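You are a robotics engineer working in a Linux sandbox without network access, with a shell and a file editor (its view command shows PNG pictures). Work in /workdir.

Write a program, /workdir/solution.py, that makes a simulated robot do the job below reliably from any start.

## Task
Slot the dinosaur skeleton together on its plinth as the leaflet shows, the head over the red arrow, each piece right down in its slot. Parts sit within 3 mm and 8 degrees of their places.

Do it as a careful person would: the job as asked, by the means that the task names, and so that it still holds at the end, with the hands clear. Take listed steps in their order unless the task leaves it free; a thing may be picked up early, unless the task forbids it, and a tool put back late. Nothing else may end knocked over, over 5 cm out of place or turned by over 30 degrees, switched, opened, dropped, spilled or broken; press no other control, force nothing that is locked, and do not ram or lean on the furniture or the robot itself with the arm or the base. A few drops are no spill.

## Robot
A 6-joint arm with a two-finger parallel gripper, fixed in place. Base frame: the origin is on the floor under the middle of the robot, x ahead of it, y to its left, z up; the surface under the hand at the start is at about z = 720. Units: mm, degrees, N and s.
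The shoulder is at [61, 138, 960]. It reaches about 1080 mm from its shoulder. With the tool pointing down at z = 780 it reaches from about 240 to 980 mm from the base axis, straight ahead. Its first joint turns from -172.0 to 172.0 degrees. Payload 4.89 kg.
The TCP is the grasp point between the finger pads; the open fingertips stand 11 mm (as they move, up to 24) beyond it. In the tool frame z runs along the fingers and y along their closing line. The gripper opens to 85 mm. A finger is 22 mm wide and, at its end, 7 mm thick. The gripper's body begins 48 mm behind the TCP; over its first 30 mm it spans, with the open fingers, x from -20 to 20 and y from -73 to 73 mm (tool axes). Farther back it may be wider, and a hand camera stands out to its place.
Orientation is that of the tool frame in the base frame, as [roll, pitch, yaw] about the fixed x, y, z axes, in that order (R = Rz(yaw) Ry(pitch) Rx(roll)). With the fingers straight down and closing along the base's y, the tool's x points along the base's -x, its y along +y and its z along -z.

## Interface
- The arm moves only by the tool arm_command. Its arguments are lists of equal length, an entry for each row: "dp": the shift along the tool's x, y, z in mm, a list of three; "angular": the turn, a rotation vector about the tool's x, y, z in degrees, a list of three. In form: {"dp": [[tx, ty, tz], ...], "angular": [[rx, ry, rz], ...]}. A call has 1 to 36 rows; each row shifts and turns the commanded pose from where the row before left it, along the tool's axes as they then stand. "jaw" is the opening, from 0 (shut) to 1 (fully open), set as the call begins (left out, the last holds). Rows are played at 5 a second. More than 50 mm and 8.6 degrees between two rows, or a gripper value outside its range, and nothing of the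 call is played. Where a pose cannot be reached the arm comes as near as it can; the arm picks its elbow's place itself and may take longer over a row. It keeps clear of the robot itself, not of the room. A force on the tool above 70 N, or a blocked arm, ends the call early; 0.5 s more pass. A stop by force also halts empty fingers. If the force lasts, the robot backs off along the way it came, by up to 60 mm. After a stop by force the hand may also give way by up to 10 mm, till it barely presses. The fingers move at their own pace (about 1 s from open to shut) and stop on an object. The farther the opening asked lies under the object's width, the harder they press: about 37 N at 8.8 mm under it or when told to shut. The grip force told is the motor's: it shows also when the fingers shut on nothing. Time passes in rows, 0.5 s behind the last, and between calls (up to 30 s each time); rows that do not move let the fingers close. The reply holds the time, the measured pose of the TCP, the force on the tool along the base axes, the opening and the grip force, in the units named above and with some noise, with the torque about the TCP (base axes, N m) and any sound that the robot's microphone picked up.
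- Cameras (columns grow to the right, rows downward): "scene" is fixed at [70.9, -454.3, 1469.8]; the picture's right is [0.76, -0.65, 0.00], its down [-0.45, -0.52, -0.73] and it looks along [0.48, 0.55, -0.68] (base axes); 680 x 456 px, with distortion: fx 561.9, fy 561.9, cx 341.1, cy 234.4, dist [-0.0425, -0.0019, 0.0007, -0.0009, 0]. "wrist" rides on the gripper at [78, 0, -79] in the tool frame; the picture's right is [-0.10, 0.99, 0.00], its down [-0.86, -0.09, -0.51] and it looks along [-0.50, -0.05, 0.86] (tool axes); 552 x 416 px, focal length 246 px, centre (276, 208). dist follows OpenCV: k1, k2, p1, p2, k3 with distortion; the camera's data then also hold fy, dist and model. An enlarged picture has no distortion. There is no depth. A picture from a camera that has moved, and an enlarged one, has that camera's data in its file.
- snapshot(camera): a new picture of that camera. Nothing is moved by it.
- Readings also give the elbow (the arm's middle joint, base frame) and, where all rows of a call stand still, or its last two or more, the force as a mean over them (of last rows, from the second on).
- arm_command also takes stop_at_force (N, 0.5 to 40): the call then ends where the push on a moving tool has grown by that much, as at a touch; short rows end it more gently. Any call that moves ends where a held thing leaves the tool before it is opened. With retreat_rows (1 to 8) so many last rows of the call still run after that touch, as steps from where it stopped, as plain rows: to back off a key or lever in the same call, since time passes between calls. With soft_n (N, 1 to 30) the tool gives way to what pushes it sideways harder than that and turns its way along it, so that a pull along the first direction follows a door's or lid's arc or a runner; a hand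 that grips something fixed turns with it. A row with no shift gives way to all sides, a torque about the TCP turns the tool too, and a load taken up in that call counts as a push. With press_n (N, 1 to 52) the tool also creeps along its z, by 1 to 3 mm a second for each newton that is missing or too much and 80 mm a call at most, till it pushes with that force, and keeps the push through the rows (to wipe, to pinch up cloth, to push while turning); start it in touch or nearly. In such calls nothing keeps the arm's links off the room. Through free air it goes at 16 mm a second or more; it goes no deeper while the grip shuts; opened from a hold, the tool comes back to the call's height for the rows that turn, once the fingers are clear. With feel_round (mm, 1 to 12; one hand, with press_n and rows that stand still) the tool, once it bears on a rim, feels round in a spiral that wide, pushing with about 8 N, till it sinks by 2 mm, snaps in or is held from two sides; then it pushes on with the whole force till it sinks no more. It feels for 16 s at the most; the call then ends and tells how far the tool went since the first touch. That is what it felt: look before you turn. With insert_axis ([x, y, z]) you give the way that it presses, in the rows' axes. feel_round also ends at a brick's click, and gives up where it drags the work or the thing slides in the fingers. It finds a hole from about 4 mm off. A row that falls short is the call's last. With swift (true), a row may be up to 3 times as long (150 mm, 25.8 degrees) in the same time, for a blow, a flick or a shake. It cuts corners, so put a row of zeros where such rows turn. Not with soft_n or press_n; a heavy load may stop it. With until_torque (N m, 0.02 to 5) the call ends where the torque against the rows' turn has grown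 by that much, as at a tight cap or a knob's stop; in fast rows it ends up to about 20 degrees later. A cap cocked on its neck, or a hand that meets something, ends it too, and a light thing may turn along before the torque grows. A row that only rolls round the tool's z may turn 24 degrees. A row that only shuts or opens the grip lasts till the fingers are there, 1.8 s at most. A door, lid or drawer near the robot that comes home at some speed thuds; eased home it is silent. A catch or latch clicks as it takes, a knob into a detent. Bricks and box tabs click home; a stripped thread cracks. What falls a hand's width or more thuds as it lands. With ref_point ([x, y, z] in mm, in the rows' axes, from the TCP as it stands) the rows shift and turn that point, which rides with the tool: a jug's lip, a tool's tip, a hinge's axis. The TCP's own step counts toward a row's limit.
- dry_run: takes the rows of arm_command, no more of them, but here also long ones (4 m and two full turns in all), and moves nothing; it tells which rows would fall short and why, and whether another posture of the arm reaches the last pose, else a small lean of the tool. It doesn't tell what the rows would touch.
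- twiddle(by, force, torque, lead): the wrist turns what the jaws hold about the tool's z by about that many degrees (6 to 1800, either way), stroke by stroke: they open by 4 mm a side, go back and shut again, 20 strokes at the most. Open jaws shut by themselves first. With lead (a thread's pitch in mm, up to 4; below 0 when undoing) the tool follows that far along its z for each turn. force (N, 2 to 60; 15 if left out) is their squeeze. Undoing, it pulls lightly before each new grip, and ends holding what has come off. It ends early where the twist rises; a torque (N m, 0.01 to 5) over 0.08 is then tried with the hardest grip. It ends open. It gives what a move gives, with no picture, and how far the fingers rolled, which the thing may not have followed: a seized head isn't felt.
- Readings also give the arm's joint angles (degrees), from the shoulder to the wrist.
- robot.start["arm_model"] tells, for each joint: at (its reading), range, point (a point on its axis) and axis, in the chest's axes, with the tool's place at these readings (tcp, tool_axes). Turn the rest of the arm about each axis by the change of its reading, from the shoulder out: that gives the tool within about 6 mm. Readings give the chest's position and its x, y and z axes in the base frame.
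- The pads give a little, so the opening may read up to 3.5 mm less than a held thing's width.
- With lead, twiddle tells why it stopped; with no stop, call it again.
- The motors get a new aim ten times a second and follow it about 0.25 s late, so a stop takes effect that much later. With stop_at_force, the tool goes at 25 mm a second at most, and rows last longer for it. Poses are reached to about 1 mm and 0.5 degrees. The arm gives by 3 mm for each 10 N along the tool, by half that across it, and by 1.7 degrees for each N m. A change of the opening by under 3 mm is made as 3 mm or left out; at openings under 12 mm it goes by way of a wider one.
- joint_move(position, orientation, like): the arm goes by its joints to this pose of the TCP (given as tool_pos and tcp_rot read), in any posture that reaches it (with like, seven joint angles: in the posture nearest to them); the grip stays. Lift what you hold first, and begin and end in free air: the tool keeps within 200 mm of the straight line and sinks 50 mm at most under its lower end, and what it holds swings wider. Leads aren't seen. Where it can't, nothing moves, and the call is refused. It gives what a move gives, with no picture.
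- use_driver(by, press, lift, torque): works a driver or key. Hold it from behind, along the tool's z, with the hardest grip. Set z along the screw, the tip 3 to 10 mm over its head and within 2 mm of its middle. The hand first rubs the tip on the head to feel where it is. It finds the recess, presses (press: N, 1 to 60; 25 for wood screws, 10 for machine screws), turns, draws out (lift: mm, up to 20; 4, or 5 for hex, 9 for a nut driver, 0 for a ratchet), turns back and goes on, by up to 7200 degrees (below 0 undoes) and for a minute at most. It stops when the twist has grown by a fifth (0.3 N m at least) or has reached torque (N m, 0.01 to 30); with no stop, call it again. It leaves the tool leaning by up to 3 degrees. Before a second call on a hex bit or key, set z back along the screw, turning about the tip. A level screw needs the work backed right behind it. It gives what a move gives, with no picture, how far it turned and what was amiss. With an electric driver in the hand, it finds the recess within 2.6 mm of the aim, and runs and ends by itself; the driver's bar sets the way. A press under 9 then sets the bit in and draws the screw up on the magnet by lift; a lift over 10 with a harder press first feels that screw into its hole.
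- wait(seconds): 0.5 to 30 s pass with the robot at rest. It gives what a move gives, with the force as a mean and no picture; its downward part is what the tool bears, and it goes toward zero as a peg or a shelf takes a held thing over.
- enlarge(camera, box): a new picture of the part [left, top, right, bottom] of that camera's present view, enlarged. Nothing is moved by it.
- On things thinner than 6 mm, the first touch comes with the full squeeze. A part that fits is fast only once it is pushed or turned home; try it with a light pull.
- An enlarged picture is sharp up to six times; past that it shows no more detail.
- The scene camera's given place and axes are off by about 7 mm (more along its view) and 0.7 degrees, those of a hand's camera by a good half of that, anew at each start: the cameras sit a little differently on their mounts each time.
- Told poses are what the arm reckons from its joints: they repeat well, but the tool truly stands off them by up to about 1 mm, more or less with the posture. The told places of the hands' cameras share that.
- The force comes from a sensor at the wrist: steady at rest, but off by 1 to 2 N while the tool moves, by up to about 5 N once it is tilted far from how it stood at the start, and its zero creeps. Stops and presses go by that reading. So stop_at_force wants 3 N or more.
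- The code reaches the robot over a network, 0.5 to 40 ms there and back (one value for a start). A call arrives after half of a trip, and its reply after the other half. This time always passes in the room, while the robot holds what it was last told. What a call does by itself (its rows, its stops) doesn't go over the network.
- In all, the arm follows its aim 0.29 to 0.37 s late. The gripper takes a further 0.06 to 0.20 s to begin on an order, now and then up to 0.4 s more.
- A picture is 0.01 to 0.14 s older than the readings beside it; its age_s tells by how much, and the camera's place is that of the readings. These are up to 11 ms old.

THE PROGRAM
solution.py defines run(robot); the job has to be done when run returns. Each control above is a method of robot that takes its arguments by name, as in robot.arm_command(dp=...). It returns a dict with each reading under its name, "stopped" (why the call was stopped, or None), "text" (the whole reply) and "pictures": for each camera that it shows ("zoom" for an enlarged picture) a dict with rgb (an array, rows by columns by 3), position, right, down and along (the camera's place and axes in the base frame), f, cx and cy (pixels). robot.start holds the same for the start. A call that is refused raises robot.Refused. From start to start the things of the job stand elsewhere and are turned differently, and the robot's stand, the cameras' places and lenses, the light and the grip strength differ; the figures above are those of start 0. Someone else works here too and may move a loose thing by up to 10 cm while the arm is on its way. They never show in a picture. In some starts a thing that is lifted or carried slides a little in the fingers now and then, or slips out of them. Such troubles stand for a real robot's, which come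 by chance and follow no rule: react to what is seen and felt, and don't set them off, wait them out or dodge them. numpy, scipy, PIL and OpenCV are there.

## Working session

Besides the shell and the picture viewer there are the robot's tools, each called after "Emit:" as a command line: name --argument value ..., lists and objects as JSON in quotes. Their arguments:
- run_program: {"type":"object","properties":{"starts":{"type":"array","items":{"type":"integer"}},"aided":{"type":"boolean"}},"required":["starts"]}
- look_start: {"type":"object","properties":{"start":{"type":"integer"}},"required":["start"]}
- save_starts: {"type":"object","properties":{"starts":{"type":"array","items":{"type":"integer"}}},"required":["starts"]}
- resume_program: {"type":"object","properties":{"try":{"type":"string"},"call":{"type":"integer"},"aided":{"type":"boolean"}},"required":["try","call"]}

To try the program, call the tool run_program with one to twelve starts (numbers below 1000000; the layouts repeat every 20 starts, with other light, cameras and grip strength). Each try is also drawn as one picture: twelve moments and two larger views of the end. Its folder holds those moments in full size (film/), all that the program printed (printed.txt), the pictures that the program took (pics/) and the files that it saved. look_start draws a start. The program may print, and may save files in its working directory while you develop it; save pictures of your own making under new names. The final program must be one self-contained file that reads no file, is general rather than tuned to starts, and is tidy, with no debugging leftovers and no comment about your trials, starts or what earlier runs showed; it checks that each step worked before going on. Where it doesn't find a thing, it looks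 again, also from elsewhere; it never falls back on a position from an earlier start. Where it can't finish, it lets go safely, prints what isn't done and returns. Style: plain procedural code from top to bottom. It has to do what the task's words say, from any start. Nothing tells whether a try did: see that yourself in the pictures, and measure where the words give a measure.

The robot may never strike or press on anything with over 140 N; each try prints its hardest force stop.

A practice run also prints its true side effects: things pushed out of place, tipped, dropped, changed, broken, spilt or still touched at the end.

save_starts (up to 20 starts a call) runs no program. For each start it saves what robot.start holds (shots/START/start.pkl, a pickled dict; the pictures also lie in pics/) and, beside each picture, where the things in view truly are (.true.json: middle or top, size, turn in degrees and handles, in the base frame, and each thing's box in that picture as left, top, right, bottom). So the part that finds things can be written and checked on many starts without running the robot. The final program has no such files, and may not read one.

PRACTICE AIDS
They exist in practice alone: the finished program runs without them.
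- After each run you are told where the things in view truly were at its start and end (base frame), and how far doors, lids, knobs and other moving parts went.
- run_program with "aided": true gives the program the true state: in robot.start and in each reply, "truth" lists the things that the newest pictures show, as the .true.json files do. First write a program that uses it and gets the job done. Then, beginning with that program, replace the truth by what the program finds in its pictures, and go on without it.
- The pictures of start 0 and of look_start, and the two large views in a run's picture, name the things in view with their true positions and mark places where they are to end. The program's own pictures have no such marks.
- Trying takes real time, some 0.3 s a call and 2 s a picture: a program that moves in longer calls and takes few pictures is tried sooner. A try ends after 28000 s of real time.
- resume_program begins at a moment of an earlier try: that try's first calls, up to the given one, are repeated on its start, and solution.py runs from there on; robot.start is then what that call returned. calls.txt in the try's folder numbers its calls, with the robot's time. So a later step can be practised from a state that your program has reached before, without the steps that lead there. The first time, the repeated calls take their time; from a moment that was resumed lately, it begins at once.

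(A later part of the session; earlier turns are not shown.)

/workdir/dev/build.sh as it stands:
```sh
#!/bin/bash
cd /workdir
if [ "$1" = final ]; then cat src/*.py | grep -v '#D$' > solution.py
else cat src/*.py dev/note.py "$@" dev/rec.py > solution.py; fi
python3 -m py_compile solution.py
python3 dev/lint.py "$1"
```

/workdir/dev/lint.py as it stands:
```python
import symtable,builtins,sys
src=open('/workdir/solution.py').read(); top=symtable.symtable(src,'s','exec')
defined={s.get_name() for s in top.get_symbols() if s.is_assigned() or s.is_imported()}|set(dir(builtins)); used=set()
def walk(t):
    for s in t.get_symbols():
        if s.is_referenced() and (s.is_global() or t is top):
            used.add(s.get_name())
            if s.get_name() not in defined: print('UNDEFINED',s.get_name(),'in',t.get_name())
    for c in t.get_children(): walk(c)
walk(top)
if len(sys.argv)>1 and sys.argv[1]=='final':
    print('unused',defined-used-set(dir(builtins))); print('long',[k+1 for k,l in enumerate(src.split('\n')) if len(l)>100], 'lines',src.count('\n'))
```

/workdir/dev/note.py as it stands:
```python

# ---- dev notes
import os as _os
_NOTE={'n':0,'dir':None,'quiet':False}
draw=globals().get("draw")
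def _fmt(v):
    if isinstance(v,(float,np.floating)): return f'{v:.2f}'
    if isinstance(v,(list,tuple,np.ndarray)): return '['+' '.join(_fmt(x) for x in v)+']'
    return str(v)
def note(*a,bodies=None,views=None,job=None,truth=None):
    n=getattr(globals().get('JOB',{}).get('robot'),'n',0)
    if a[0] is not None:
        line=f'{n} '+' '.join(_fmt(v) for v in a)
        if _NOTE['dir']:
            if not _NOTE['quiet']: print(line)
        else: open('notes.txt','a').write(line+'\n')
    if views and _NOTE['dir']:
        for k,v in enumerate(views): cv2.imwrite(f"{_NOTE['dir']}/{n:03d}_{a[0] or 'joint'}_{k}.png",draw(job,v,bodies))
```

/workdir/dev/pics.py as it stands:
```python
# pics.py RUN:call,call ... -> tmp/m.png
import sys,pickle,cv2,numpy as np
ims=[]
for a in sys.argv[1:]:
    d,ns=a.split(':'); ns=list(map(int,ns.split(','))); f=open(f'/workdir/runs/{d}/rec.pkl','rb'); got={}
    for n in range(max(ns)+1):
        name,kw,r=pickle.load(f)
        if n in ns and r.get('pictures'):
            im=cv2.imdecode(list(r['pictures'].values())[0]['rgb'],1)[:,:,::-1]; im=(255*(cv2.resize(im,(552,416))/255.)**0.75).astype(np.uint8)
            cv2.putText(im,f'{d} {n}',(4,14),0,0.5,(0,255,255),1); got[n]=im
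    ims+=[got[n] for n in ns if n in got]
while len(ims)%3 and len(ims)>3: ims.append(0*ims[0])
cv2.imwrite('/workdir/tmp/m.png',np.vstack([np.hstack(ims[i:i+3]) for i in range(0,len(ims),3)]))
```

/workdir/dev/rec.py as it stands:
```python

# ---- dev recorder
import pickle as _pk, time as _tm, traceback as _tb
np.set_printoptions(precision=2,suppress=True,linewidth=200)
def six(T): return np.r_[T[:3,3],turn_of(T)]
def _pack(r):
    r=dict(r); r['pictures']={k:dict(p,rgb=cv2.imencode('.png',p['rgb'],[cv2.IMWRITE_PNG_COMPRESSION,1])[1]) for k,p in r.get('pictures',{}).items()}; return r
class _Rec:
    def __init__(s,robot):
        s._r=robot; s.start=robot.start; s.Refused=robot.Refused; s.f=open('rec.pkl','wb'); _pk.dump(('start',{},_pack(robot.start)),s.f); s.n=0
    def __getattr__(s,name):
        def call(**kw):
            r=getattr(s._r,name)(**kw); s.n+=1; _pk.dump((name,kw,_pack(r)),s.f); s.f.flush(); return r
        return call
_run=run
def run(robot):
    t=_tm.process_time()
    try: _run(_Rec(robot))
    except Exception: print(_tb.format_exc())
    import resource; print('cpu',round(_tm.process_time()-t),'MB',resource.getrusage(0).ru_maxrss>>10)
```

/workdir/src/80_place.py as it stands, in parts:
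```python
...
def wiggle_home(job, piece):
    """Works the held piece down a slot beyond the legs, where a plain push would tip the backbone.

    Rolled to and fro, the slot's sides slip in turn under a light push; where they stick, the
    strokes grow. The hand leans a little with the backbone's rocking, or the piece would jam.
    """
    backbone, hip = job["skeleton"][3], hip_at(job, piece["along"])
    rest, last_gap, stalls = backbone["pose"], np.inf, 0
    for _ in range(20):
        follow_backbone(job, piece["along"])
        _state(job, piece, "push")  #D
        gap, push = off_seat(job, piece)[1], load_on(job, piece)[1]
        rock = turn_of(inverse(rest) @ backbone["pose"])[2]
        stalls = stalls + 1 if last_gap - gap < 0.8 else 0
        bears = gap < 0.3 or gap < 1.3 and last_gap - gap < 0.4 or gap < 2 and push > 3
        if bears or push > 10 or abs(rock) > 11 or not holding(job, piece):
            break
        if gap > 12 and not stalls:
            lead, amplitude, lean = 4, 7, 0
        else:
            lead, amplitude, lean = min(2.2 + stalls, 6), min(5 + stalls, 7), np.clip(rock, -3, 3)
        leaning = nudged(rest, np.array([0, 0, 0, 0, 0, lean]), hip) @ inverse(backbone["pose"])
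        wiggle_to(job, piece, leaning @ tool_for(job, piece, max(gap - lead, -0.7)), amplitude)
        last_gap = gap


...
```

```bash
cd /workdir && awk '/DONE/{c++} c==11' runs/054_start38/notes.txt | grep -v "plinth\|route\|plan\|seen\|touch\|joint\|  bb\|leg\|entered\|centred" | cut -c1-100; awk '/DONE/{c++} c==11' runs/054_start36/notes.txt | grep "push" | cut -c1-100
```

```text
456 DONE
460 inspect tail bone 0.75 0.95 [-48.07 -308.61 3.38 -0.78 -126.95 -126.82]
466 grip 5.50 20.70 [-0.70 -0.30 0.30] [-0.02 0.29 0.02 -0.10 -0.00 0.07]
467   up 5.50 [0.10 0.30 -1.50] False
468 lift 5.50 [2.93 152.22 168.17] 
474   enter [-0.44 17.68 -0.07] [-0.13 2.10 -1.02] -0.10 
476   push [-0.60 18.64 0.08] [-0.13 2.10 -1.02] -0.06 
479   push [-0.23 16.09 1.34] [0.03 -0.21 0.61] 0.63 
482   push [-0.08 14.66 1.45] [-0.37 -0.72 0.75] 0.83 
485   push [-0.39 12.74 0.77] [-0.63 -0.43 1.23] 0.65 
488   push [-0.11 10.62 1.18] [-0.17 -0.11 0.68] 0.78 
491   push [-0.14 10.19 1.15] [-1.73 0.25 1.13] 1.02 
494   push [-0.40 10.19 1.02] [-0.67 -0.54 0.71] 2.44 
497   push [-0.36 10.49 1.36] [-0.56 2.54 -1.44] 5.27 
500   push [-0.35 10.05 1.38] [-1.20 2.41 -0.07] 6.20 
503   push [-0.90 10.49 1.33] [-0.12 2.55 -0.29] 7.05 
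506   push [-0.70 9.24 0.28] [-1.27 -0.46 0.52] 6.11 
509   push [-0.78 9.71 -0.14] [-1.23 -0.54 0.23] 5.08 
512   push [-0.87 9.71 0.24] [0.43 0.42 -0.22] 4.97 
515   push [-0.74 8.48 0.19] [-0.54 0.34 -0.53] 5.12 
518   push [-0.63 8.20 0.02] [-0.15 -0.12 1.39] 4.94 
521   push [-0.90 8.41 0.44] [-1.48 0.23 0.67] 4.92 
524   push [-0.81 8.07 0.36] [-0.35 0.35 0.50] 5.14 
527   push [-0.92 6.73 0.57] [-0.81 -0.42 0.08] 5.07 
530   push [-1.15 6.91 0.45] [0.13 0.17 1.64] 4.78 
533   push [-0.96 7.33 0.32] [-1.08 -0.97 0.72] 4.68 
541 BACK [0.17 12.01 1.42] [0.61 0.49 0.46] -0.63
544   regrip 5.50 [-0.60 -0.60 1.00]
547   reseat [0.72 0.97 9.12] [-0.20 -3.60 0.70] stopped in row 11: the force on the tool changed b
555 BACK [0.57 10.78 0.92] [0.87 1.27 0.30] -0.89
558   regrip 5.50 [-0.30 0.10 0.30]
561   reseat [0.51 0.96 -0.77] [-0.30 0.40 11.10] 
569 BACK [-1.63 -0.12 0.45] [-1.62 1.12 0.22] -0.50
572   regrip 5.50 [-0.40 0.10 0.50]
573   reseat [0.12 0.56 0.00] [-1.40 2.50 12.90] 
581 BACK [-0.03 -0.17 0.31] [-0.03 0.26 0.25] -0.46
584 CHECK tail bone [0.17 4.57 0.11] [1.42 0.46 -0.21] [0.87 0.88]
587   regrip 5.50 [-0.40 -0.60 0.80]
589   push [-0.06 4.63 0.35] [0.02 0.40 -0.20] -0.05 
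592   push [-0.13 3.48 0.24] [0.07 -0.10 -0.60] -0.08 
595   push [-0.21 2.17 0.36] [0.20 -0.20 0.02] 0.28 
598   push [0.00 0.73 -0.04] [-0.37 -0.30 -0.25] 0.93 
601   push [-0.32 -0.44 -0.10] [-0.20 -0.79 -0.75] 1.32 
608 BACK [0.90 2.85 0.02] [0.92 0.34 0.39] -0.94
611   regrip 5.50 [-0.80 -0.20 1.00]
612   reseat [0.71 -0.75 -0.84] [-2.60 -1.00 11.30] 
620 BACK [-0.38 -0.10 0.01] [-0.38 0.47 0.35] -0.91
623 CHECK tail bone [0.12 -0.36 -0.02] [-0.07 0.01 0.41] [0.91 0.91]
512   push [-0.58 19.66 0.32] [0.36 2.31 0.17] 1.07 
515   push [-0.42 16.93 1.19] [-0.13 0.49 0.58] 1.03 
518   push [-0.26 14.90 1.15] [0.48 0.91 0.07] 0.55 
521   push [-0.68 12.37 1.25] [0.93 0.52 0.76] 0.62 
524   push [-0.20 10.85 1.22] [0.30 -0.00 0.56] 1.04 
527   push [-0.58 10.69 1.40] [0.36 1.74 -0.79] 2.36 
530   push [-0.27 10.50 1.12] [0.50 -0.10 0.05] 3.65 
533   push [-0.46 10.60 1.37] [0.55 2.74 -1.41] 5.02 
536   push [-0.40 10.25 0.95] [0.45 2.00 -0.71] 6.52 
539   push [-0.57 8.47 0.30] [0.46 -0.23 1.39] 5.72 
542   push [-0.77 8.86 0.08] [0.89 -0.18 1.09] 4.99 
545   push [-0.65 8.63 -0.13] [0.39 -0.38 1.02] 4.83 
548   push [-0.58 8.22 0.10] [-0.04 0.02 0.93] 4.88 
551   push [-0.47 5.53 0.11] [0.33 -0.04 1.69] 5.01 
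554   push [-0.54 5.56 -0.04] [0.02 -0.42 0.25] 4.01 
557   push [-0.20 4.08 0.25] [0.88 0.04 0.97] 4.39 
560   push [-0.26 3.52 -0.01] [0.56 0.02 -0.16] 3.91 
563   push [-0.69 2.48 0.12] [0.50 0.48 0.37] 3.91 
566   push [-0.62 2.27 0.08] [0.45 1.45 -0.70] 3.52 
569   push [-0.46 1.29 0.35] [-0.20 0.36 0.52] 3.57 
```

```bash
cd /workdir && sed -i 's/np.clip(rock, -3, 3)/np.clip(rock, -2, 2)/' src/80_place.py && cat dev/x3.py; grep -h " lift \| up " runs/054*/notes.txt runs/046*/notes.txt | awk '$3<2' | cut -c1-150
```

```text
# ---- dev: inject drops while carrying
_carry=carry; _DROP={'rng':None,'n':{}}
DROP_P=0.6
def carry(job,piece,route):
    if _DROP['rng'] is None: _DROP['rng']=np.random.default_rng(int(abs(job['work'][:3,3].sum())*1000)+SEED)
    rng=_DROP['rng']; key=len(job['skeleton'])
    if holding(job,piece) and key not in _DROP['n']:
        _DROP['n'][key]=1
        if rng.random()<DROP_P:
            poses=[tool_pose(job)]
            for t in route: poses+=path_between(poses[-1],t,40)
            k=0 if rng.random()<0.4 else rng.integers(1,len(poses)+1)
            part=poses[:k+1]
            for first in range(0,len(part)-1,36): job['reading']=job['robot'].arm_command(**rows_of(part[first:first+37]))
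            note('DROP',piece['kind'],k,len(poses),apply(inverse(job['work']),corners_of(job,piece)).min(0))
            move(job,shift(*rng.normal(0,1.2,3))@tool_pose(job)@turn(rng.normal(0,2,3)),jaw=min(1,(piece['width']+14)/85),settle=2); move_by(job,-60*tool_pose(job)[:3,2]); set_jaws(job,0)
            return
    _carry(job,piece,route)
SEED=0
212   up 0.00 [0.10 -0.30 -0.60] False
212 lift 0.00 [-48.79 359.65 122.39] stopped in row 7: the held thing left the tool; the commande
81   up 0.00 [-0.50 0.20 0.00] False
81 lift 0.00 [-49.39 -352.98 135.89] stopped in row 7: the held thing left the tool; the commande
357   up 0.00 [-0.20 -0.80 -1.40] False
357 lift 0.00 [-48.66 219.98 83.79] stopped in row 7: the held thing left the tool; the commande
331   up 0.00 [0.10 -0.40 -1.80] False
331 lift 0.00 [-47.98 289.40 111.05] stopped in row 6: the held thing left the tool; the commande
81 lift 0.00 [101.98 253.03 144.27] stopped in row 7: the held thing left the tool; the commande
400   up 0.00 [-0.30 0.00 -0.70] False
400 lift 0.00 [-46.94 211.83 81.48] stopped in row 6: the held thing left the tool; the commande
111 lift 0.00 [0.49 -14.69 169.97] stopped in row 25: the held thing left the tool; the command
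307   up 0.00 [0.10 -1.30 -0.50] False
307 lift 0.00 [-48.29 352.63 121.37] stopped in row 7: the held thing left the tool; the commande
485   up 0.00 [-0.50 -0.20 -1.10] False
485 lift 0.00 [-48.95 -318.79 83.37] stopped in row 7: the held thing left the tool; the commande
```

```bash
cd /workdir && dev/build.sh dev/x3.py && cp -r src tmp/src_055; df -h /workdir | tail -1; du -sh runs
```

```text
/dev/vda        252G   19G   63G  23% /
13G	runs
```

Emit:
run_program --starts '[3,4,6,8,11,39]' --aided true

```text
start 3: the program ran to its end; ended at 2299 s after 1208 calls; force stops 0; side effects: none; picture: runs/055_start3/film.png
truly, at the start (base frame, mm): hind leg piece middle [614.0, 68.0, 772.0], turned -92.0 degrees; foreleg piece middle [597.0, -314.0, 772.0], turned 88.0 degrees; backbone middle [765.0, -73.0, 752.0], turned 88.0 degrees; small rib middle [618.0, 162.0, 753.0], turned -93.0 degrees; medium rib middle [594.0, -377.0, 759.0], turned 88.0 degrees; large rib middle [617.0, 131.0, 764.0], turned -92.0 degrees; large rib middle [592.0, -440.0, 764.0], turned 88.0 degrees; medium rib middle [621.0, 225.0, 759.0], turned 88.0 degrees; small rib middle [599.0, -283.0, 753.0], turned 88.0 degrees; tail bone middle [615.0, 99.0, 740.0], turned 88.0 degrees; tail bone middle [619.0, 194.0, 740.0], turned 88.0 degrees; tail bone middle [593.0, -408.0, 740.0], turned 89.0 degrees; neck frill middle [723.0, -390.0, 754.0], turned 88.0 degrees; horn piece middle [595.0, -346.0, 747.0], turned -93.0 degrees
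truly, at the end (base frame, mm): hind leg piece middle [656.0, -33.0, 775.0], turned -92.0 degrees; foreleg piece middle [649.0, -181.0, 775.0], turned 87.0 degrees; backbone middle [653.0, -103.0, 816.0], turned -93.0 degrees; small rib middle [650.0, -158.0, 824.0], turned -92.0 degrees; medium rib middle [651.0, -139.0, 823.0], turned -91.0 degrees; large rib middle [653.0, -97.0, 820.0], turned -94.0 degrees; large rib middle [652.0, -118.0, 819.0], turned 88.0 degrees; medium rib middle [654.0, -77.0, 823.0], turned 87.0 degrees; small rib middle [655.0, -57.0, 825.0], turned 88.0 degrees; tail bone middle [659.0, 40.0, 810.0], turned 88.0 degrees; tail bone middle [657.0, -8.0, 825.0], turned 87.0 degrees; tail bone middle [658.0, 16.0, 817.0], turned 87.0 degrees; neck frill middle [648.0, -213.0, 840.0], turned 87.0 degrees; horn piece middle [647.0, -238.0, 833.0], turned -93.0 degrees; dinosaur plinth middle [652.0, -107.0, 728.0], turned -93.0 degrees; black work board middle [648.0, -109.0, 722.0], turned -92.0 degrees
cpu 853 MB 340

start 4: the program ran to its end; ended at 503 s after 221 calls; force stops 1, the hardest at 70 N; side effects: none; picture: runs/055_start4/film.png
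truly, at the start (base frame, mm): hind leg piece middle [600.0, 233.0, 780.0], turned 94.0 degrees; foreleg piece middle [632.0, -235.0, 780.0], turned 94.0 degrees; backbone middle [768.0, 39.0, 756.0], turned 104.0 degrees; small rib middle [598.0, 266.0, 760.0], turned 94.0 degrees; medium rib middle [636.0, -301.0, 766.0], turned 94.0 degrees; large rib middle [604.0, 167.0, 772.0], turned 94.0 degrees; large rib middle [616.0, -363.0, 770.0], turned 88.0 degrees; medium rib middle [593.0, 332.0, 766.0], turned 94.0 degrees; small rib middle [630.0, -202.0, 760.0], turned 94.0 degrees; tail bone middle [602.0, 200.0, 746.0], turned 94.0 degrees; tail bone middle [596.0, 299.0, 746.0], turned 94.0 degrees; tail bone middle [639.0, -334.0, 746.0], turned 94.0 degrees; neck frill middle [773.0, -299.0, 761.0], turned 94.0 degrees; horn piece middle [633.0, -268.0, 753.0], turned 94.0 degrees; dinosaur plinth middle [666.0, -14.0, 733.0], turned -86.0 degrees; black work board middle [661.0, -14.0, 727.0], turned -86.0 degrees
truly, at the end (base frame, mm): hind leg piece middle [600.0, 227.0, 780.0], turned 94.0 degrees; foreleg piece middle [932.0, 320.0, 754.0], turned 97.0 degrees; backbone middle [768.0, 39.0, 756.0], turned 104.0 degrees; small rib middle [597.0, 266.0, 760.0], turned 94.0 degrees; medium rib middle [636.0, -305.0, 766.0], turned 94.0 degrees; large rib middle [604.0, 167.0, 772.0], turned 94.0 degrees; large rib middle [616.0, -363.0, 770.0], turned 88.0 degrees; medium rib middle [593.0, 332.0, 766.0], turned 94.0 degrees; small rib middle [631.0, -143.0, 746.0], turned 77.0 degrees; tail bone middle [602.0, 200.0, 746.0], turned 94.0 degrees; tail bone middle [595.0, 299.0, 746.0], turned 94.0 degrees; tail bone middle [639.0, -333.0, 746.0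], turned 94.0 degrees; neck frill middle [773.0, -299.0, 761.0], turned 94.0 degrees; horn piece middle [632.0, -265.0, 753.0], turned 94.0 degrees; dinosaur plinth middle [665.0, -14.0, 733.0], turned -86.0 degrees; black work board middle [661.0, -14.0, 727.0], turned -86.0 degrees
Not slotted in: foreleg, hind leg, backbone, large rib, large rib, medium rib, medium rib, small rib, small rib, tail bone, tail bone, tail bone, frill, horns
cpu 495 MB 345

start 6: the program ran to its end; ended at 1840 s after 796 calls; force stops 0; side effects: dino rib4 on the floor; picture: runs/055_start6/film.png
truly, at the start (base frame, mm): hind leg piece middle [498.0, 286.0, 779.0], turned 91.0 degrees; foreleg piece middle [502.0, -167.0, 779.0], turned 91.0 degrees; backbone middle [663.0, 68.0, 756.0], turned 98.0 degrees; small rib middle [497.0, 318.0, 761.0], turned 91.0 degrees; medium rib middle [503.0, -231.0, 766.0], turned 91.0 degrees; large rib middle [498.0, 223.0, 771.0], turned 91.0 degrees; large rib middle [503.0, -294.0, 771.0], turned 91.0 degrees; medium rib middle [497.0, 382.0, 766.0], turned 91.0 degrees; small rib middle [502.0, -135.0, 761.0], turned 91.0 degrees; tail bone middle [498.0, 254.0, 747.0], turned 91.0 degrees; tail bone middle [497.0, 350.0, 747.0], turned 91.0 degrees; tail bone middle [503.0, -262.0, 747.0], turned 91.0 degrees; neck frill middle [634.0, -237.0, 762.0], turned 91.0 degrees; horn piece middle [501.0, -199.0, 754.0], turned 88.0 degrees
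truly, at the end (base frame, mm): hind leg piece middle [547.0, 120.0, 782.0], turned -89.0 degrees; foreleg piece middle [548.0, -31.0, 782.0], turned -89.0 degrees; backbone middle [548.0, 49.0, 824.0], turned -89.0 degrees; small rib middle [497.0, 322.0, 761.0], turned 91.0 degrees; medium rib middle [503.0, -231.0, 766.0], turned 91.0 degrees; large rib middle [548.0, 55.0, 828.0], turned 91.0 degrees; large rib middle [490.0, 43.0, 2.0], turned -95.0 degrees; medium rib middle [497.0, 382.0, 766.0], turned 91.0 degrees; small rib middle [501.0, -135.0, 761.0], turned 91.0 degrees; tail bone middle [498.0, 254.0, 747.0], turned 91.0 degrees; tail bone middle [497.0, 350.0, 747.0], turned 91.0 degrees; tail bone middle [503.0, -263.0, 747.0], turned 91.0 degrees; neck frill middle [634.0, -237.0, 762.0], turned 91.0 degrees; horn piece middle [501.0, -199.0, 754.0], turned 89.0 degrees; dinosaur plinth middle [547.0, 45.0, 734.0], turned -89.0 degrees; black work board middle [542.0, 44.0, 729.0], turned -89.0 degrees
Not slotted in: large rib, medium rib, medium rib, small rib, small rib, tail bone, tail bone, tail bone, frill, horns
cpu 1216 MB 349

start 8: the program ran to its end; ended at 2133 s after 1126 calls; force stops 0; side effects: none; picture: runs/055_start8/film.png
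truly, at the start (base frame, mm): hind leg piece middle [656.0, 242.0, 776.0], turned 86.0 degrees; foreleg piece middle [622.0, -231.0, 776.0], turned 86.0 degrees; backbone middle [808.0, 21.0, 755.0], turned 86.0 degrees; small rib middle [658.0, 275.0, 756.0], turned 86.0 degrees; medium rib middle [617.0, -298.0, 762.0], turned 86.0 degrees; large rib middle [651.0, 175.0, 768.0], turned 86.0 degrees; large rib middle [613.0, -364.0, 768.0], turned 86.0 degrees; medium rib middle [663.0, 342.0, 762.0], turned 86.0 degrees; small rib middle [625.0, -197.0, 756.0], turned 86.0 degrees; tail bone middle [653.0, 209.0, 742.0], turned -93.0 degrees; tail bone middle [660.0, 309.0, 742.0], turned 86.0 degrees; tail bone middle [615.0, -331.0, 742.0], turned 86.0 degrees; neck frill middle [754.0, -315.0, 757.0], turned 86.0 degrees; horn piece middle [618.0, -264.0, 749.0], turned 86.0 degrees; dinosaur plinth middle [687.0, -15.0, 729.0], turned -94.0 degrees; black work board middle [682.0, -14.0, 723.0], turned -94.0 degrees
truly, at the end (base frame, mm): hind leg piece middle [694.0, 65.0, 779.0], turned 86.0 degrees; foreleg piece middle [683.0, -92.0, 779.0], turned 86.0 degrees; backbone middle [689.0, -9.0, 823.0], turned -94.0 degrees; small rib middle [685.0, -68.0, 831.0], turned 86.0 degrees; medium rib middle [687.0, -46.0, 830.0], turned 86.0 degrees; large rib middle [690.0, -3.0, 827.0], turned 86.0 degrees; large rib middle [688.0, -25.0, 827.0], turned 87.0 degrees; medium rib middle [691.0, 19.0, 831.0], turned 86.0 degrees; small rib middle [693.0, 40.0, 833.0], turned 86.0 degrees; tail bone middle [700.0, 143.0, 817.0], turned -94.0 degrees; tail bone middle [696.0, 92.0, 834.0], turned 86.0 degrees; tail bone middle [698.0, 118.0, 825.0], turned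 86.0 degrees; neck frill middle [681.0, -125.0, 848.0], turned 86.0 degrees; horn piece middle [679.0, -153.0, 841.0], turned 86.0 degrees; dinosaur plinth middle [689.0, -14.0, 729.0], turned -94.0 degrees; black work board middle [682.0, -14.0, 723.0], turned -94.0 degrees
cpu 701 MB 343

start 11: the program ran to its end; ended at 3127 s after 1585 calls; force stops 0; side effects: none; picture: runs/055_start11/film.png
truly, at the start (base frame, mm): hind leg piece middle [551.0, 291.0, 791.0], turned 90.0 degrees; foreleg piece middle [554.0, -165.0, 791.0], turned 90.0 degrees; backbone middle [715.0, 80.0, 768.0], turned 82.0 degrees; small rib middle [551.0, 323.0, 772.0], turned 90.0 degrees; medium rib middle [555.0, -229.0, 778.0], turned 90.0 degrees; large rib middle [551.0, 226.0, 783.0], turned 90.0 degrees; large rib middle [555.0, -293.0, 783.0], turned 90.0 degrees; medium rib middle [550.0, 387.0, 778.0], turned 90.0 degrees; small rib middle [554.0, -133.0, 772.0], turned 90.0 degrees; tail bone middle [551.0, 258.0, 758.0], turned 90.0 degrees; tail bone middle [551.0, 355.0, 758.0], turned 90.0 degrees; tail bone middle [555.0, -261.0, 758.0], turned -90.0 degrees; neck frill middle [687.0, -236.0, 773.0], turned 90.0 degrees; horn piece middle [553.0, -197.0, 765.0], turned 90.0 degrees; dinosaur plinth middle [600.0, 47.0, 745.0], turned -90.0 degrees; black work board middle [595.0, 47.0, 740.0], turned -90.0 degrees
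truly, at the end (base frame, mm): hind leg piece middle [601.0, 122.0, 794.0], turned 91.0 degrees; foreleg piece middle [602.0, -29.0, 794.0], turned 90.0 degrees; backbone middle [602.0, 51.0, 836.0], turned -90.0 degrees; small rib middle [602.0, -5.0, 844.0], turned 90.0 degrees; medium rib middle [601.0, 78.0, 844.0], turned 90.0 degrees; large rib middle [601.0, 58.0, 840.0], turned 90.0 degrees; large rib middle [602.0, 36.0, 840.0], turned 91.0 degrees; medium rib middle [602.0, 15.0, 843.0], turned 90.0 degrees; small rib middle [601.0, 99.0, 846.0], turned 91.0 degrees; tail bone middle [600.0, 174.0, 838.0], turned 90.0 degrees; tail bone middle [601.0, 198.0, 831.0], turned -89.0 degrees; tail bone middle [601.0, 149.0, 845.0], turned -89.0 degrees; neck frill middle [602.0, -61.0, 860.0], turned 90.0 degrees; horn piece middle [718.0, -41.0, 739.0], turned -175.0 degrees; dinosaur plinth middle [602.0, 47.0, 745.0], turned -90.0 degrees; black work board middle [595.0, 47.0, 740.0], turned -90.0 degrees
Not slotted in: horns
cpu 1246 MB 343

start 39: the program ran to its end; ended at 1987 s after 1145 calls; force stops 0; side effects: dino rib5 on the floor; picture: runs/055_start39/film.png
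truly, at the start (base frame, mm): hind leg piece middle [541.0, 147.0, 781.0], turned 89.0 degrees; foreleg piece middle [532.0, -328.0, 781.0], turned 89.0 degrees; backbone middle [693.0, -88.0, 757.0], turned 78.0 degrees; small rib middle [542.0, 180.0, 761.0], turned 89.0 degrees; medium rib middle [531.0, -395.0, 767.0], turned 89.0 degrees; large rib middle [540.0, 80.0, 773.0], turned 89.0 degrees; large rib middle [518.0, -483.0, 770.0], turned 85.0 degrees; medium rib middle [543.0, 247.0, 767.0], turned 89.0 degrees; small rib middle [533.0, -295.0, 761.0], turned -92.0 degrees; tail bone middle [541.0, 113.0, 747.0], turned 89.0 degrees; tail bone middle [543.0, 214.0, 747.0], turned 89.0 degrees; tail bone middle [530.0, -429.0, 747.0], turned 89.0 degrees; neck frill middle [668.0, -406.0, 762.0], turned 89.0 degrees; horn piece middle [530.0, -362.0, 754.0], turned 89.0 degrees; dinosaur plinth middle [586.0, -108.0, 734.0], turned -91.0 degrees; black work board middle [581.0, -108.0, 728.0], turned -91.0 degrees
truly, at the end (base frame, mm): hind leg piece middle [593.0, -36.0, 787.0], turned 95.0 degrees; foreleg piece middle [609.0, -196.0, 789.0], turned 95.0 degrees; backbone middle [687.0, 177.0, 753.0], turned -84.0 degrees; small rib middle [542.0, 180.0, 761.0], turned 89.0 degrees; medium rib middle [665.0, 205.0, 770.0], turned 91.0 degrees; large rib middle [733.0, -57.0, 727.0], turned 3.0 degrees; large rib middle [682.0, 188.0, 775.0], turned 86.0 degrees; medium rib middle [431.0, -18.0, 26.0], turned 72.0 degrees; small rib middle [534.0, -295.0, 761.0], turned -92.0 degrees; tail bone middle [541.0, 113.0, 747.0], turned 89.0 degrees; tail bone middle [543.0, 214.0, 747.0], turned 89.0 degrees; tail bone middle [531.0, -429.0,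 747.0], turned 88.0 degrees; neck frill middle [668.0, -406.0, 762.0], turned 89.0 degrees; horn piece middle [531.0, -362.0, 754.0], turned 90.0 degrees; dinosaur plinth middle [604.0, -115.0, 734.0], turned -85.0 degrees; black work board middle [581.0, -108.0, 728.0], turned -91.0 degrees
The backbone is not right down in the legs.
Not slotted in: medium rib, medium rib, small rib, small rib, tail bone, tail bone, tail bone, frill, horns
cpu 875 MB 335
```

```bash
cd /workdir; python3 dev/score.py 055; cat runs/055*/printed.txt; grep -c "DROP" runs/055*/notes.txt; grep "DRAG" runs/055*/notes.txt
```

```text
055_start11 worst 168.9 ta-129[-0.3 -2.0 0.5]0 ho137[-46.0 116.0 -113.8]90 | rock 0 0 6 0 | lifts 27 enters 11 regrips 7 reseats 3 inspects 59
055_start3 worst 1.9 fr110[0.9 1.6 -0.1]0 ho137[0.2 1.9 -0.2]1 | rock 0 1 3 1 4 | lifts 28 enters 14 regrips 3 reseats 3 inspects 37
055_start39 worst 363.1 fo77[2.4 -2.1 4.4]4 hi-77[-0.9 -4.1 2.4]5 ba0[-278.8 108.1 -75.2]10 la-10[-36.0 133.6 -105.6]90 la11[-57.5 133.6 -105.3]90 me-32[-280.9 88.7 -66.4]4 | rock  | lifts 24 enters 7 regrips 1 reseats 1 inspects 35
055_start4 worst 488.5 fo77[-392.2 289.6 -28.9]97 hi-77[-167.3 -48.0 -2.9]7 ba0[-40.9 106.4 -69.9]10 la-10[-174.4 -48.2 -58.2]0 la11[-195.6 -48.2 -57.9]0 me-32[-318.1 -47.7 -68.0]0 | rock  | lifts 2 enters 0 regrips 0 reseats 0 inspects 9
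055_start6 worst 316.8 la11[-20.4 1.2 0.3]1 me-32[-306.8 -44.1 -65.6]0 me32[244.2 -48.8 -64.8]0 sm-53[-226.2 -45.2 -72.7]7 sm53[127.5 -49.1 -71.4]0 ta-104[-108.4 -45.3 -86.2]0 | rock  | lifts 13 enters 4 regrips 2 reseats 2 inspects 35
055_start8 worst 1.4  | rock 0 4 2 0 5 | lifts 27 enters 14 regrips 5 reseats 4 inspects 33
Not slotted in: horns
cpu 1246 MB 343
cpu 853 MB 340
The backbone is not right down in the legs.
Not slotted in: medium rib, medium rib, small rib, small rib, tail bone, tail bone, tail bone, frill, horns
cpu 875 MB 335
Not slotted in: foreleg, hind leg, backbone, large rib, large rib, medium rib, medium rib, small rib, small rib, tail bone, tail bone, tail bone, frill, horns
cpu 495 MB 345
Not slotted in: large rib, medium rib, medium rib, small rib, small rib, tail bone, tail bone, tail bone, frill, horns
cpu 1216 MB 349
cpu 701 MB 343
runs/055_start11/notes.txt:9
runs/055_start3/notes.txt:8
runs/055_start39/notes.txt:1
runs/055_start4/notes.txt:1
runs/055_start6/notes.txt:3
runs/055_start8/notes.txt:9
runs/055_start11/notes.txt:875 DRAG [22.98 19.28 0.00] [-0.20 0.84 13.83] [-1.10 1.40 0.20]
runs/055_start11/notes.txt:1420 DRAG [15.00 25.98 0.00] [0.49 -0.13 13.31] [-0.70 1.50 -0.90]
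runs/055_start11/notes.txt:1433 DRAG [15.00 25.98 0.00] [0.38 -0.39 12.32] [-1.00 0.60 -1.00]
runs/055_start11/notes.txt:1446 DRAG [15.00 25.98 0.00] [0.07 0.87 11.45] [-2.00 1.50 -1.00]
runs/055_start11/notes.txt:1459 DRAG [15.00 25.98 0.00] [-0.14 0.04 11.97] [-1.30 1.60 0.10]
runs/055_start11/notes.txt:1472 DRAG [15.00 25.98 0.00] [-0.23 0.27 12.01] [-1.10 1.50 -0.80]
runs/055_start11/notes.txt:1485 DRAG [15.00 25.98 0.00] [-0.94 0.42 11.67] [-0.40 1.00 -1.20]
runs/055_start11/notes.txt:1498 DRAG [15.00 25.98 0.00] [0.63 0.15 12.82] [-0.90 0.80 -0.10]
runs/055_start11/notes.txt:1511 DRAG [15.00 25.98 0.00] [-0.25 -0.11 12.66] [-0.80 1.30 -0.40]
runs/055_start11/notes.txt:1524 DRAG [15.00 25.98 0.00] [-0.08 -0.23 12.31] [-0.60 1.10 -0.70]
runs/055_start11/notes.txt:1537 DRAG [15.00 25.98 0.00] [0.07 0.18 12.06] [-0.40 0.50 0.20]
runs/055_start11/notes.txt:1550 DRAG [15.00 25.98 0.00] [-0.69 0.31 12.38] [-0.60 0.00 0.20]
runs/055_start11/notes.txt:1563 DRAG [15.00 25.98 0.00] [0.01 0.47 12.30] [-0.90 0.50 -0.50]
runs/055_start11/notes.txt:1576 DRAG [22.98 19.28 0.00] [-1.01 -0.09 11.62] [-0.60 0.30 -0.70]
runs/055_start39/notes.txt:507 DRAG [28.19 10.26 0.00] [0.06 0.74 -1.60] [0.20 0.50 -0.30]
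runs/055_start6/notes.txt:390 DRAG [-5.21 -29.54 0.00] [-0.11 1.47 -0.89] [0.60 2.10 1.70]
```

```bash
cd /workdir && cut -c1-150 runs/055_start4/notes.txt | head -40; echo; grep -v "plinth\|route\|seen\|touch\|joint\|  bb\|push" runs/055_start39/notes.txt | cut -c1-130 | awk '/DONE/{c++} c>=3' | head -90
```

```text
40 stock 14 [fo80 hi76 ba77 la77 la71 me76 me67 sm70 sm69 fr77 ho64 ta72 ta69 ta66]
40 scale 1008.92 permille True [665.59 -14.05 733.36 0.05 -0.08 -86.09]
44 inspect foreleg 0.80 0.98 [-48.79 -217.82 2.83 89.91 0.22 -0.21]
44 plan 0.00 True 5.97 22.00 lean 0.00 0.36 yaw 3.92 3.91 [-0.32 -77.62 152.15]
45 route [115.92 145.00 145.03 111.96 111.97]
48 seen 0.86 0.46
49   touch False [-0.53 -0.28 -0.23 0.20 0.10 -0.18] [-0.50 -0.30 0.10]
50 grip 5.90 36.90 [-0.40 -0.20 0.00] [-0.53 -0.28 -0.23 0.20 0.10 -0.18]
51   up 5.90 [0.00 -0.10 -0.30] False
51 DROP foreleg 0 22 [-87.24 -218.38 29.78]
54 lift 0.00 [-45.67 -221.25 194.73] 
58 inspect foreleg 0.80 0.37 [-118.89 -210.07 71.53 82.42 90.33 -59.93]
61 plinth [0.92 0.98] [0.04 0.10 -0.13 0.01]
83 stock 14 [hi75 ba76 la79 la70 me66 sm78 sm70 fr79 ho58 ta69 ta65 ta59]
91 inspect foreleg 0.85 0.94 [-52.41 -189.09 15.01 145.13 -0.55 -0.27]
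91 plan 4.03 True 5.97 24.40 lean 56.26 29.99 yaw 20.16 3.91 [11.99 -77.66 148.78]
92 route [267.81 504.93 787.91 298.35 325.13]
94 SHORT [out of reach, approached as far as the arm can: row 13 (row 13: joint 3 at its end (1 is at the shoulder); short by 5.0 mm and 1.0 degrees)]
96 seen 0.90 0.88
97   touch True [-0.16 0.77 -24.89 0.03 -0.24 -0.17] [1.60 -0.70 0.00]
99 SHORT [out of reach, approached as far as the arm can: row 4 (row 4: joint 3 at its end (1 is at the shoulder); short by 4.0 mm and 0.0 degrees)]
100 SHORT [out of reach, approached as far as the arm can: row 2 (row 2: joint 3 at its end (1 is at the shoulder); short by 22.0 mm and 0.0 degrees)]
108 inspect foreleg 0.85 0.97 [-52.60 -188.49 15.23 145.55 0.11 -0.30]
108 plan 8.51 False 5.97 23.46 lean 56.06 20.01 yaw 14.67 3.91 [108.43 312.00 110.19]
109 route [591.16 1690.15 1123.69 662.43 618.91]
112 seen 0.90 0.58
113   touch True [0.11 -0.82 -4.89 -0.05 0.36 -0.10] [1.40 -0.70 -1.00]
116 grip 9.80 37.70 [5.10 0.20 12.60] [-0.07 3.63 -11.60 -0.51 0.00 -0.10]
117   up 5.90 [0.10 0.00 -0.80] False
119 lift 5.90 [106.31 313.24 108.73] 
121 inhand [0.51 0.21] [-15.24 8.42 2.49 -1.57 0.07 -9.52]
123 down [1.39 -0.39 -3.87] [0.04 -0.24 -0.25] [-0.60 -0.20 -0.10]
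129 inspect foreleg 0.85 0.33 [28.93 294.37 109.50 26.31 116.57 -89.49]
132 plinth [0.89 0.96] [-0.11 -0.23 -0.04 0.00]
154 stock 14 [hi69 ba76 la79 la73 me75 me71 sm68 fr78 ho76 ta78 ta67 ta66]
158 inspect foreleg 0.68 0.24 [31.61 -108.04 111.37 35.10 -128.31 92.76]
161 plinth [0.88 0.96] [-0.18 0.17 -0.01 -0.01]
183 stock 14 [hi68 ba77 la80 la74 me74 me68 sm70 fr80 ho78 ta75 ta68 ta64]
187 inspect foreleg 0.68 0.27 [23.61 -108.63 111.34 29.30 -131.92 94.98]
191 inspect foreleg 0.53 0.31 [164.31 24.95 78.16 -44.90 53.38 -58.90]

144 DONE
148 inspect large rib 0.89 0.97 [-60.95 -375.56 0.30 89.88 -2.89 -2.95]
148 plan 0.04 True 5.97 22.00 lean 0.00 0.63 yaw -4.74 -0.96 [1.06 10.33 206.31]
154 grip 5.90 37.40 [-0.10 0.20 0.30] [0.74 -0.03 0.55 -0.10 -0.10 -0.14]
155   up 5.90 [-0.30 -0.20 -0.80] False
156 lift 5.90 [1.68 10.81 206.20] 
162   enter [0.09 13.79 0.74] [-0.33 3.19 0.72] 0.25 
176 CHECK large rib [-0.12 -0.04 -0.12] [0.02 -0.24 0.06] [0.92 0.94]
176 DONE
180 inspect large rib 0.80 0.98 [-48.85 187.46 3.08 90.14 0.10 -0.08]
180 plan 0.00 True 5.97 22.00 lean 0.00 0.67 yaw -1.00 -0.95 [1.37 -11.35 206.07]
186 grip 5.90 37.00 [0.60 0.00 0.40] [0.47 0.25 0.28 -0.10 0.00 -0.10]
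187   up 5.90 [0.50 0.60 -0.60] False
188 lift 5.90 [0.77 -10.81 207.80] 
194   enter [-0.17 13.83 0.72] [0.46 2.61 -0.10] 0.13 
207 CHECK large rib [0.12 -0.20 -0.23] [0.46 0.07 0.16] [0.92 0.86]
207 DONE
211 inspect medium rib 0.77 0.97 [-50.10 -287.77 3.52 -0.10 -127.16 -127.31]
211 plan 0.00 True 5.97 22.00 lean 0.00 0.67 yaw -1.02 -0.97 [1.14 31.62 204.47]
217 grip 5.90 37.00 [0.00 0.30 0.40] [-0.62 -0.12 -0.11 0.10 -0.10 -0.22]
218   up 5.90 [-0.10 -0.30 -0.50] False
219 DROP medium rib 26 32 [-63.72 31.85 149.43]
222 lift 0.00 [-18.66 30.05 303.90] 
230 inspect medium rib 0.77 0.46 [-10.97 -276.43 48.58 -92.99 64.73 46.67]
255 stock 9 [me72 sm81 sm71 fr80 ho84 ta92 ta69 ta59]
259 inspect medium rib 0.68 0.48 [-14.89 31.62 88.74 88.87 -2.72 -3.74]
263 inspect medium rib 0.61 0.49 [194.13 -25.23 47.79 -78.20 28.28 -158.04]
267 inspect medium rib 0.72 0.98 [-48.38 355.27 2.92 -0.09 -127.04 -127.30]
267 plan 0.00 True 5.97 22.00 lean 0.00 0.61 yaw -0.94 -0.96 [1.36 31.43 204.51]
273 grip 5.90 37.30 [0.70 0.50 -0.30] [-0.08 0.48 -0.71 -0.10 0.10 -0.34]
274   up 5.90 [0.20 -0.20 -0.60] False
275 lift 5.90 [0.84 30.40 215.20] 
281   enter [0.67 26.58 -0.44] [1.59 -22.88 0.55] 0.08 stopped in row 6: the force on the tool changed by
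293   enter [-1.11 5.75 -0.10] [5.15 9.93 0.21] -0.06 
302 CHECK medium rib [0.21 -1.06 0.60] [-0.84 0.79 2.56] [0.16 0.19]
307 CHECK medium rib [0.08 -2.36 0.32] [-0.64 2.10 2.44] [0.13 0.20]
310 CHECK medium rib [0.01 4.55 0.07] [-6.15 -0.15 0.84] [0.11 0.17]
318 inspect medium rib 0.72 0.91 [-36.77 33.25 94.02 89.42 13.69 -13.67]
321 plan 0.00 True 5.97 22.00 lean 17.42 6.41 yaw -1.01 -2.49 [-12.90 35.27 200.82]
327 grip 5.90 37.20 [1.30 -0.10 0.60] [0.30 0.02 0.31 0.18 -0.12 0.02]
328   up 5.90 [0.00 0.50 -4.00] True
328 lift 5.90 [-9.72 33.51 203.20] 
339 inspect medium rib 0.72 0.86 [-36.27 37.47 104.90 92.08 15.05 -13.19]
342 plan 0.01 True 5.97 22.00 lean 18.10 4.24 yaw 0.17 -2.97 [-9.66 38.72 209.23]
348 grip 5.90 37.30 [0.20 0.50 1.00] [0.25 -0.13 0.62 -0.05 0.27 0.08]
349   up 6.30 [0.20 0.50 -3.80] True
349 lift 6.30 [-8.60 32.23 213.60] 
360 inspect medium rib 0.72 0.94 [-36.97 45.42 106.62 93.81 15.38 -14.35]
363 plan 1.50 True 5.97 22.00 lean 6.03 19.08 yaw -0.99 -2.82 [-15.22 45.44 207.55]
369 grip 5.90 37.40 [0.20 0.60 0.10] [0.20 -0.22 -0.68 -0.17 -0.24 0.05]
370   up 5.90 [0.20 -0.60 -4.00] True
370 lift 5.90 [-13.87 36.24 215.70] 
381 inspect medium rib 0.72 0.85 [-36.82 46.70 107.14 94.77 15.37 -14.84]
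384 plan 1.51 True 5.97 22.00 lean 34.44 11.83 yaw 0.10 -3.26 [-1.72 46.00 208.72]
390 grip 5.90 36.70 [0.60 0.30 0.80] [-0.17 0.13 -0.01 -0.14 0.27 -0.08]
391   up 5.90 [-0.10 -0.40 -3.40] True
391 lift 5.90 [-0.85 35.57 211.90] 
402 inspect medium rib 0.72 0.87 [-36.94 47.11 107.71 94.93 15.34 -14.98]
405 plan 3.01 True 5.97 22.00 lean 12.32 33.23 yaw -2.32 -2.68 [-19.92 46.95 205.68]
411 grip 5.90 37.50 [-0.20 0.50 -0.20] [-0.02 -0.26 -0.43 0.05 -0.24 -0.20]
412   up 5.90 [-0.10 -0.30 -2.80] False
413 lift 6.30 [-19.65 46.64 207.20] 
442 inhand [0.90 0.68] [-4.24 0.53 0.32 -0.14 0.05 -2.58]
443 down [0.59 -0.73 31.78] [0.41 2.04 -0.41] [-0.70 0.90 -1.20]
466 inspect medium rib 0.72 0.49 [76.76 283.46 118.54 11.92 135.65 -79.79]
491 stock 9 [me68 me66 sm77 sm73 fr79 ho84 ta90 ta67 ta62]
495 inspect medium rib 0.68 0.41 [-17.87 1.66 190.25 41.65 115.01 -80.45]
503 inspect medium rib 0.79 0.88 [192.76 63.60 -4.73 132.09 -111.49 -13.18]
503 plan 25.05 False 9.21 20.21 lean 11.41 20.00 yaw 22.77 13.98 [-83.04 -76.28 57.11]
507 DRAG [28.19 10.26 0.00] [0.06 0.74 -1.60] [0.20 0.50 -0.30]
518 inspect medium rib 0.79 0.88 [192.98 63.59 2.95 -137.08 115.68 0.56]
518 plan 24.10 False 16.37 27.37 lean 19.76 20.00 yaw 8.79 -1.02 [-126.75 -108.77 57.05]
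526 grip 16.80 39.50 [1.10 -0.20 1.50] [0.13 0.08 0.38 0.12 -0.15 0.01]
527   up 16.80 [0.10 -0.90 -0.90] False
529 lift 16.80 [-125.72 -108.57 57.60] 
531 inhand [0.84 0.87] [-0.04 -0.14 1.40 -1.12 0.22 -0.04]
533 down [-0.30 -0.03 -0.04] [-0.01 -0.01 0.08] [0.40 0.30 0.80]
543 inspect medium rib 0.79 0.90 [-55.98 -108.17 2.92 -126.95 126.99 0.32]
543 plan 8.45 False 16.37 27.37 lean 35.17 55.00 yaw -1.18 -46.02 [88.27 -227.36 109.61]
544 plan 8.45 False 16.37 27.37 lean 48.17 42.00 yaw -1.24 -46.02 [87.03 -226.12 114.53]
545 plan 8.45 False 16.37 27.37 lean 48.17 42.00 yaw -1.24 43.98 [88.12 -194.97 114.53]
546 plan 8.90 False 16.37 27.37 lean 35.17 55.00 yaw -1.18 88.98 [-101.23 2.78 109.61]
554 grip 16.80 38.50 [-1.50 -0.50 -0.60] [-0.20 -0.43 1.38 0.10 -0.34 0.20]
555   up 16.80 [-0.40 0.20 -0.40] False
557 lift 16.80 [-100.59 2.79 110.00] 
559 inhand [0.68 0.93] [1.02 -0.83 -0.21 0.30 0.15 0.12]
561 down [-0.17 -0.20 -0.77] [0.31 -0.18 0.03] [0.20 0.60 -0.90]
567 inspect medium rib 0.79 0.98 [-101.66 -20.95 0.52 90.06 0.59 0.42]
567 plan 0.01 True 5.97 22.00 lean 0.00 18.32 yaw -0.37 6.18 [34.97 4.35 242.33]
573 grip 5.90 37.70 [0.20 0.30 0.60] [0.41 -0.02 0.38 -0.30 0.10 0.03]
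```

```bash
cd /workdir && grep -v "plinth\|route\|seen\|joint\|  bb\|push" runs/055_start6/notes.txt | cut -c1-130 | awk '/DONE/{c++} c>=4' | head -50; echo; grep -v "plinth\|route\|seen\|joint\|  bb\|push" runs/055_start11/notes.txt | cut -c1-130 | awk '/DONE/{c++} c>=13' | head -48; python3 dev/pics.py 055_start39:257,259,279 055_start4:89,120,121 055_start11:1413,1415,1428
```

```text
664 DONE
672 inspect large rib 0.61 0.65 [-51.22 337.49 -7.10 -0.08 -124.80 -123.62]
697 stock 10 [la62 me80 me55 sm85 sm79 fr85 ho87 ta87 ta79 ta79]
701 inspect large rib 0.68 0.49 [6.77 11.21 68.30 95.72 -11.95 7.01]
709 inspect large rib 0.62 0.64 [-47.35 338.34 -7.57 0.41 -127.06 -127.27]
717 inspect large rib 0.62 0.56 [-50.78 340.50 -6.71 -3.73 -124.79 -128.24]
725 inspect large rib 0.61 0.62 [-43.78 338.24 -6.85 89.90 -1.92 2.31]
729 inspect large rib 0.51 0.45 [-29.93 355.16 -14.69 -28.75 76.57 137.42]
754 stock 10 [la62 me79 me57 sm85 sm80 fr84 ho86 ta86 ta78 ta77]
762 inspect large rib 0.68 0.42 [-2.33 9.50 64.30 88.89 10.73 -11.33]
770 inspect large rib 0.64 0.55 [-99.53 324.54 58.50 -64.92 -41.74 -57.39]
778 inspect large rib 0.62 0.63 [-48.71 338.71 -6.89 2.67 126.67 127.47]
786 inspect large rib 0.53 0.48 [-32.40 320.53 77.52 -72.68 26.04 31.93]
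790 inspect large rib 0.52 0.49 [-102.63 314.41 32.63 -47.12 -57.27 -65.46]
795 BACK [0.49 -0.01 -0.10] [0.49 0.22 -0.25] -0.71

1192 DONE
1196 inspect horns 0.84 0.95 [-49.81 -244.01 2.80 -1.05 -126.87 -126.56]
1196 plan 0.00 True 5.97 22.00 lean 0.00 1.41 yaw 0.54 0.51 [-13.19 -134.73 185.55]
1201   touch False [0.05 -0.07 0.50 -0.30 0.30 -0.46] [-1.00 1.70 -1.00]
1202 grip 5.50 39.60 [-0.70 1.80 -0.80] [0.05 -0.07 0.50 -0.30 0.30 -0.46]
1203   up 5.50 [0.40 -0.60 0.10] False
1204 lift 5.50 [-13.04 -134.92 185.89] 
1227 inhand [0.69 0.89] [0.78 0.18 -0.47 0.82 -0.81 0.30]
1229 down [-0.31 0.01 0.19] [0.02 0.14 0.11] [-0.40 1.90 -0.50]
1236 BACK [-0.06 0.15 -0.10] [-0.06 0.97 0.46] 0.24
1240 inspect horns 0.84 0.95 [72.14 300.29 -0.35 0.08 -126.10 -126.03]
1240 plan 0.01 True 5.97 22.00 lean 0.00 1.52 yaw 1.70 0.50 [-13.16 -134.64 185.52]
1245   touch False [0.52 -0.07 -0.44 -0.00 -0.10 -0.00] [-0.20 1.60 -0.10]
1246 grip 5.50 40.10 [-0.20 1.80 -0.40] [0.52 -0.07 -0.54 -0.00 -0.10 -0.00]
1247   up 0.00 [0.20 0.20 0.50] False
1247 lift 0.00 [59.00 300.32 84.69] stopped in row 7: the held thing left the tool; the commande
1251 inspect horns 0.84 0.96 [54.15 300.02 -0.34 0.17 -126.10 -126.14]
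1251 plan 0.01 True 5.97 22.00 lean 0.00 1.43 yaw 1.69 0.50 [-13.12 -134.64 185.52]
1256   touch False [0.76 -0.47 0.25 0.10 -0.10 -0.21] [-0.10 1.60 -1.10]
1257 grip 5.50 40.50 [0.10 2.00 -1.10] [0.76 -0.47 0.15 0.10 -0.10 -0.21]
1258   up 5.50 [0.10 1.20 -0.60] False
1259 lift 5.50 [-13.74 -134.32 186.89] 
1282 inhand [0.57 0.59] [2.23 -0.55 0.26 -0.17 3.02 2.72]
1284 down [-0.15 1.33 0.82] [0.13 -0.01 0.30] [-0.30 1.30 -1.00]
1291 BACK [-0.17 0.08 -0.16] [-0.16 0.91 0.41] 0.23
1295 inspect horns 0.84 0.93 [-107.12 -116.49 -0.26 4.43 126.02 126.15]
1295 plan 0.03 True 5.97 22.00 lean 0.00 1.20 yaw -2.71 0.50 [-13.17 -134.79 185.37]
1300   touch False [-0.76 -0.25 -0.48 -0.10 -0.10 0.19] [0.00 1.10 -0.80]
1301 grip 5.50 40.10 [0.00 0.90 -0.90] [-0.75 -0.15 0.42 -0.10 -0.10 0.19]
1302   up 5.50 [0.40 0.20 -0.10] False
1303 lift 5.50 [-13.14 -135.22 185.29] 
1326 inhand [0.57 0.92] [0.65 0.62 -0.27 0.59 -0.51 0.29]
1328 down [0.36 0.46 0.52] [-0.21 0.17 0.00] [-0.60 1.70 -0.20]
1335 BACK [-0.11 0.13 -0.13] [-0.11 0.89 0.39] 0.28
1339 inspect horns 0.84 0.94 [72.83 303.88 -0.15 0.24 -126.51 -126.18]
1339 plan 0.01 True 5.97 22.00 lean 0.00 1.21 yaw 1.50 0.48 [-13.42 -134.75 185.43]
1344   touch False [0.04 -0.01 -0.47 -0.20 -0.30 -0.01] [-0.20 2.20 -0.80]
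1345 grip 5.50 40.60 [0.00 1.60 -0.80] [-0.26 0.08 0.33 -0.20 -0.30 -0.01]
1346   up 5.50 [-0.10 1.20 0.50] False
1347 lift 0.00 [91.46 -135.05 92.19] stopped in row 18: the held thing left the tool; the command
1351 inspect horns 0.84 0.37 [74.50 300.32 1.71 -31.69 121.82 94.84]
1376 stock 1 [ho55]
1384 inspect horns 0.81 0.86 [107.80 -72.74 9.03 -30.33 16.84 152.80]
1384 plan 27.36 True 5.97 19.85 lean 56.84 30.63 yaw 18.17 0.56 [26.86 -134.93 182.48]
1389   touch True [-1.31 0.78 -27.39 -0.09 0.32 0.08] [-1.20 2.40 0.70]
1399 inspect horns 0.81 0.83 [107.74 -72.59 8.87 -30.49 17.05 152.89]
1399 plan 32.35 False 5.97 18.43 lean 56.45 40.73 yaw 26.25 45.45 [92.70 320.70 77.81]
1406   touch True [0.09 0.02 -26.95 0.04 0.25 -0.07] [-2.60 1.80 -0.10]
```

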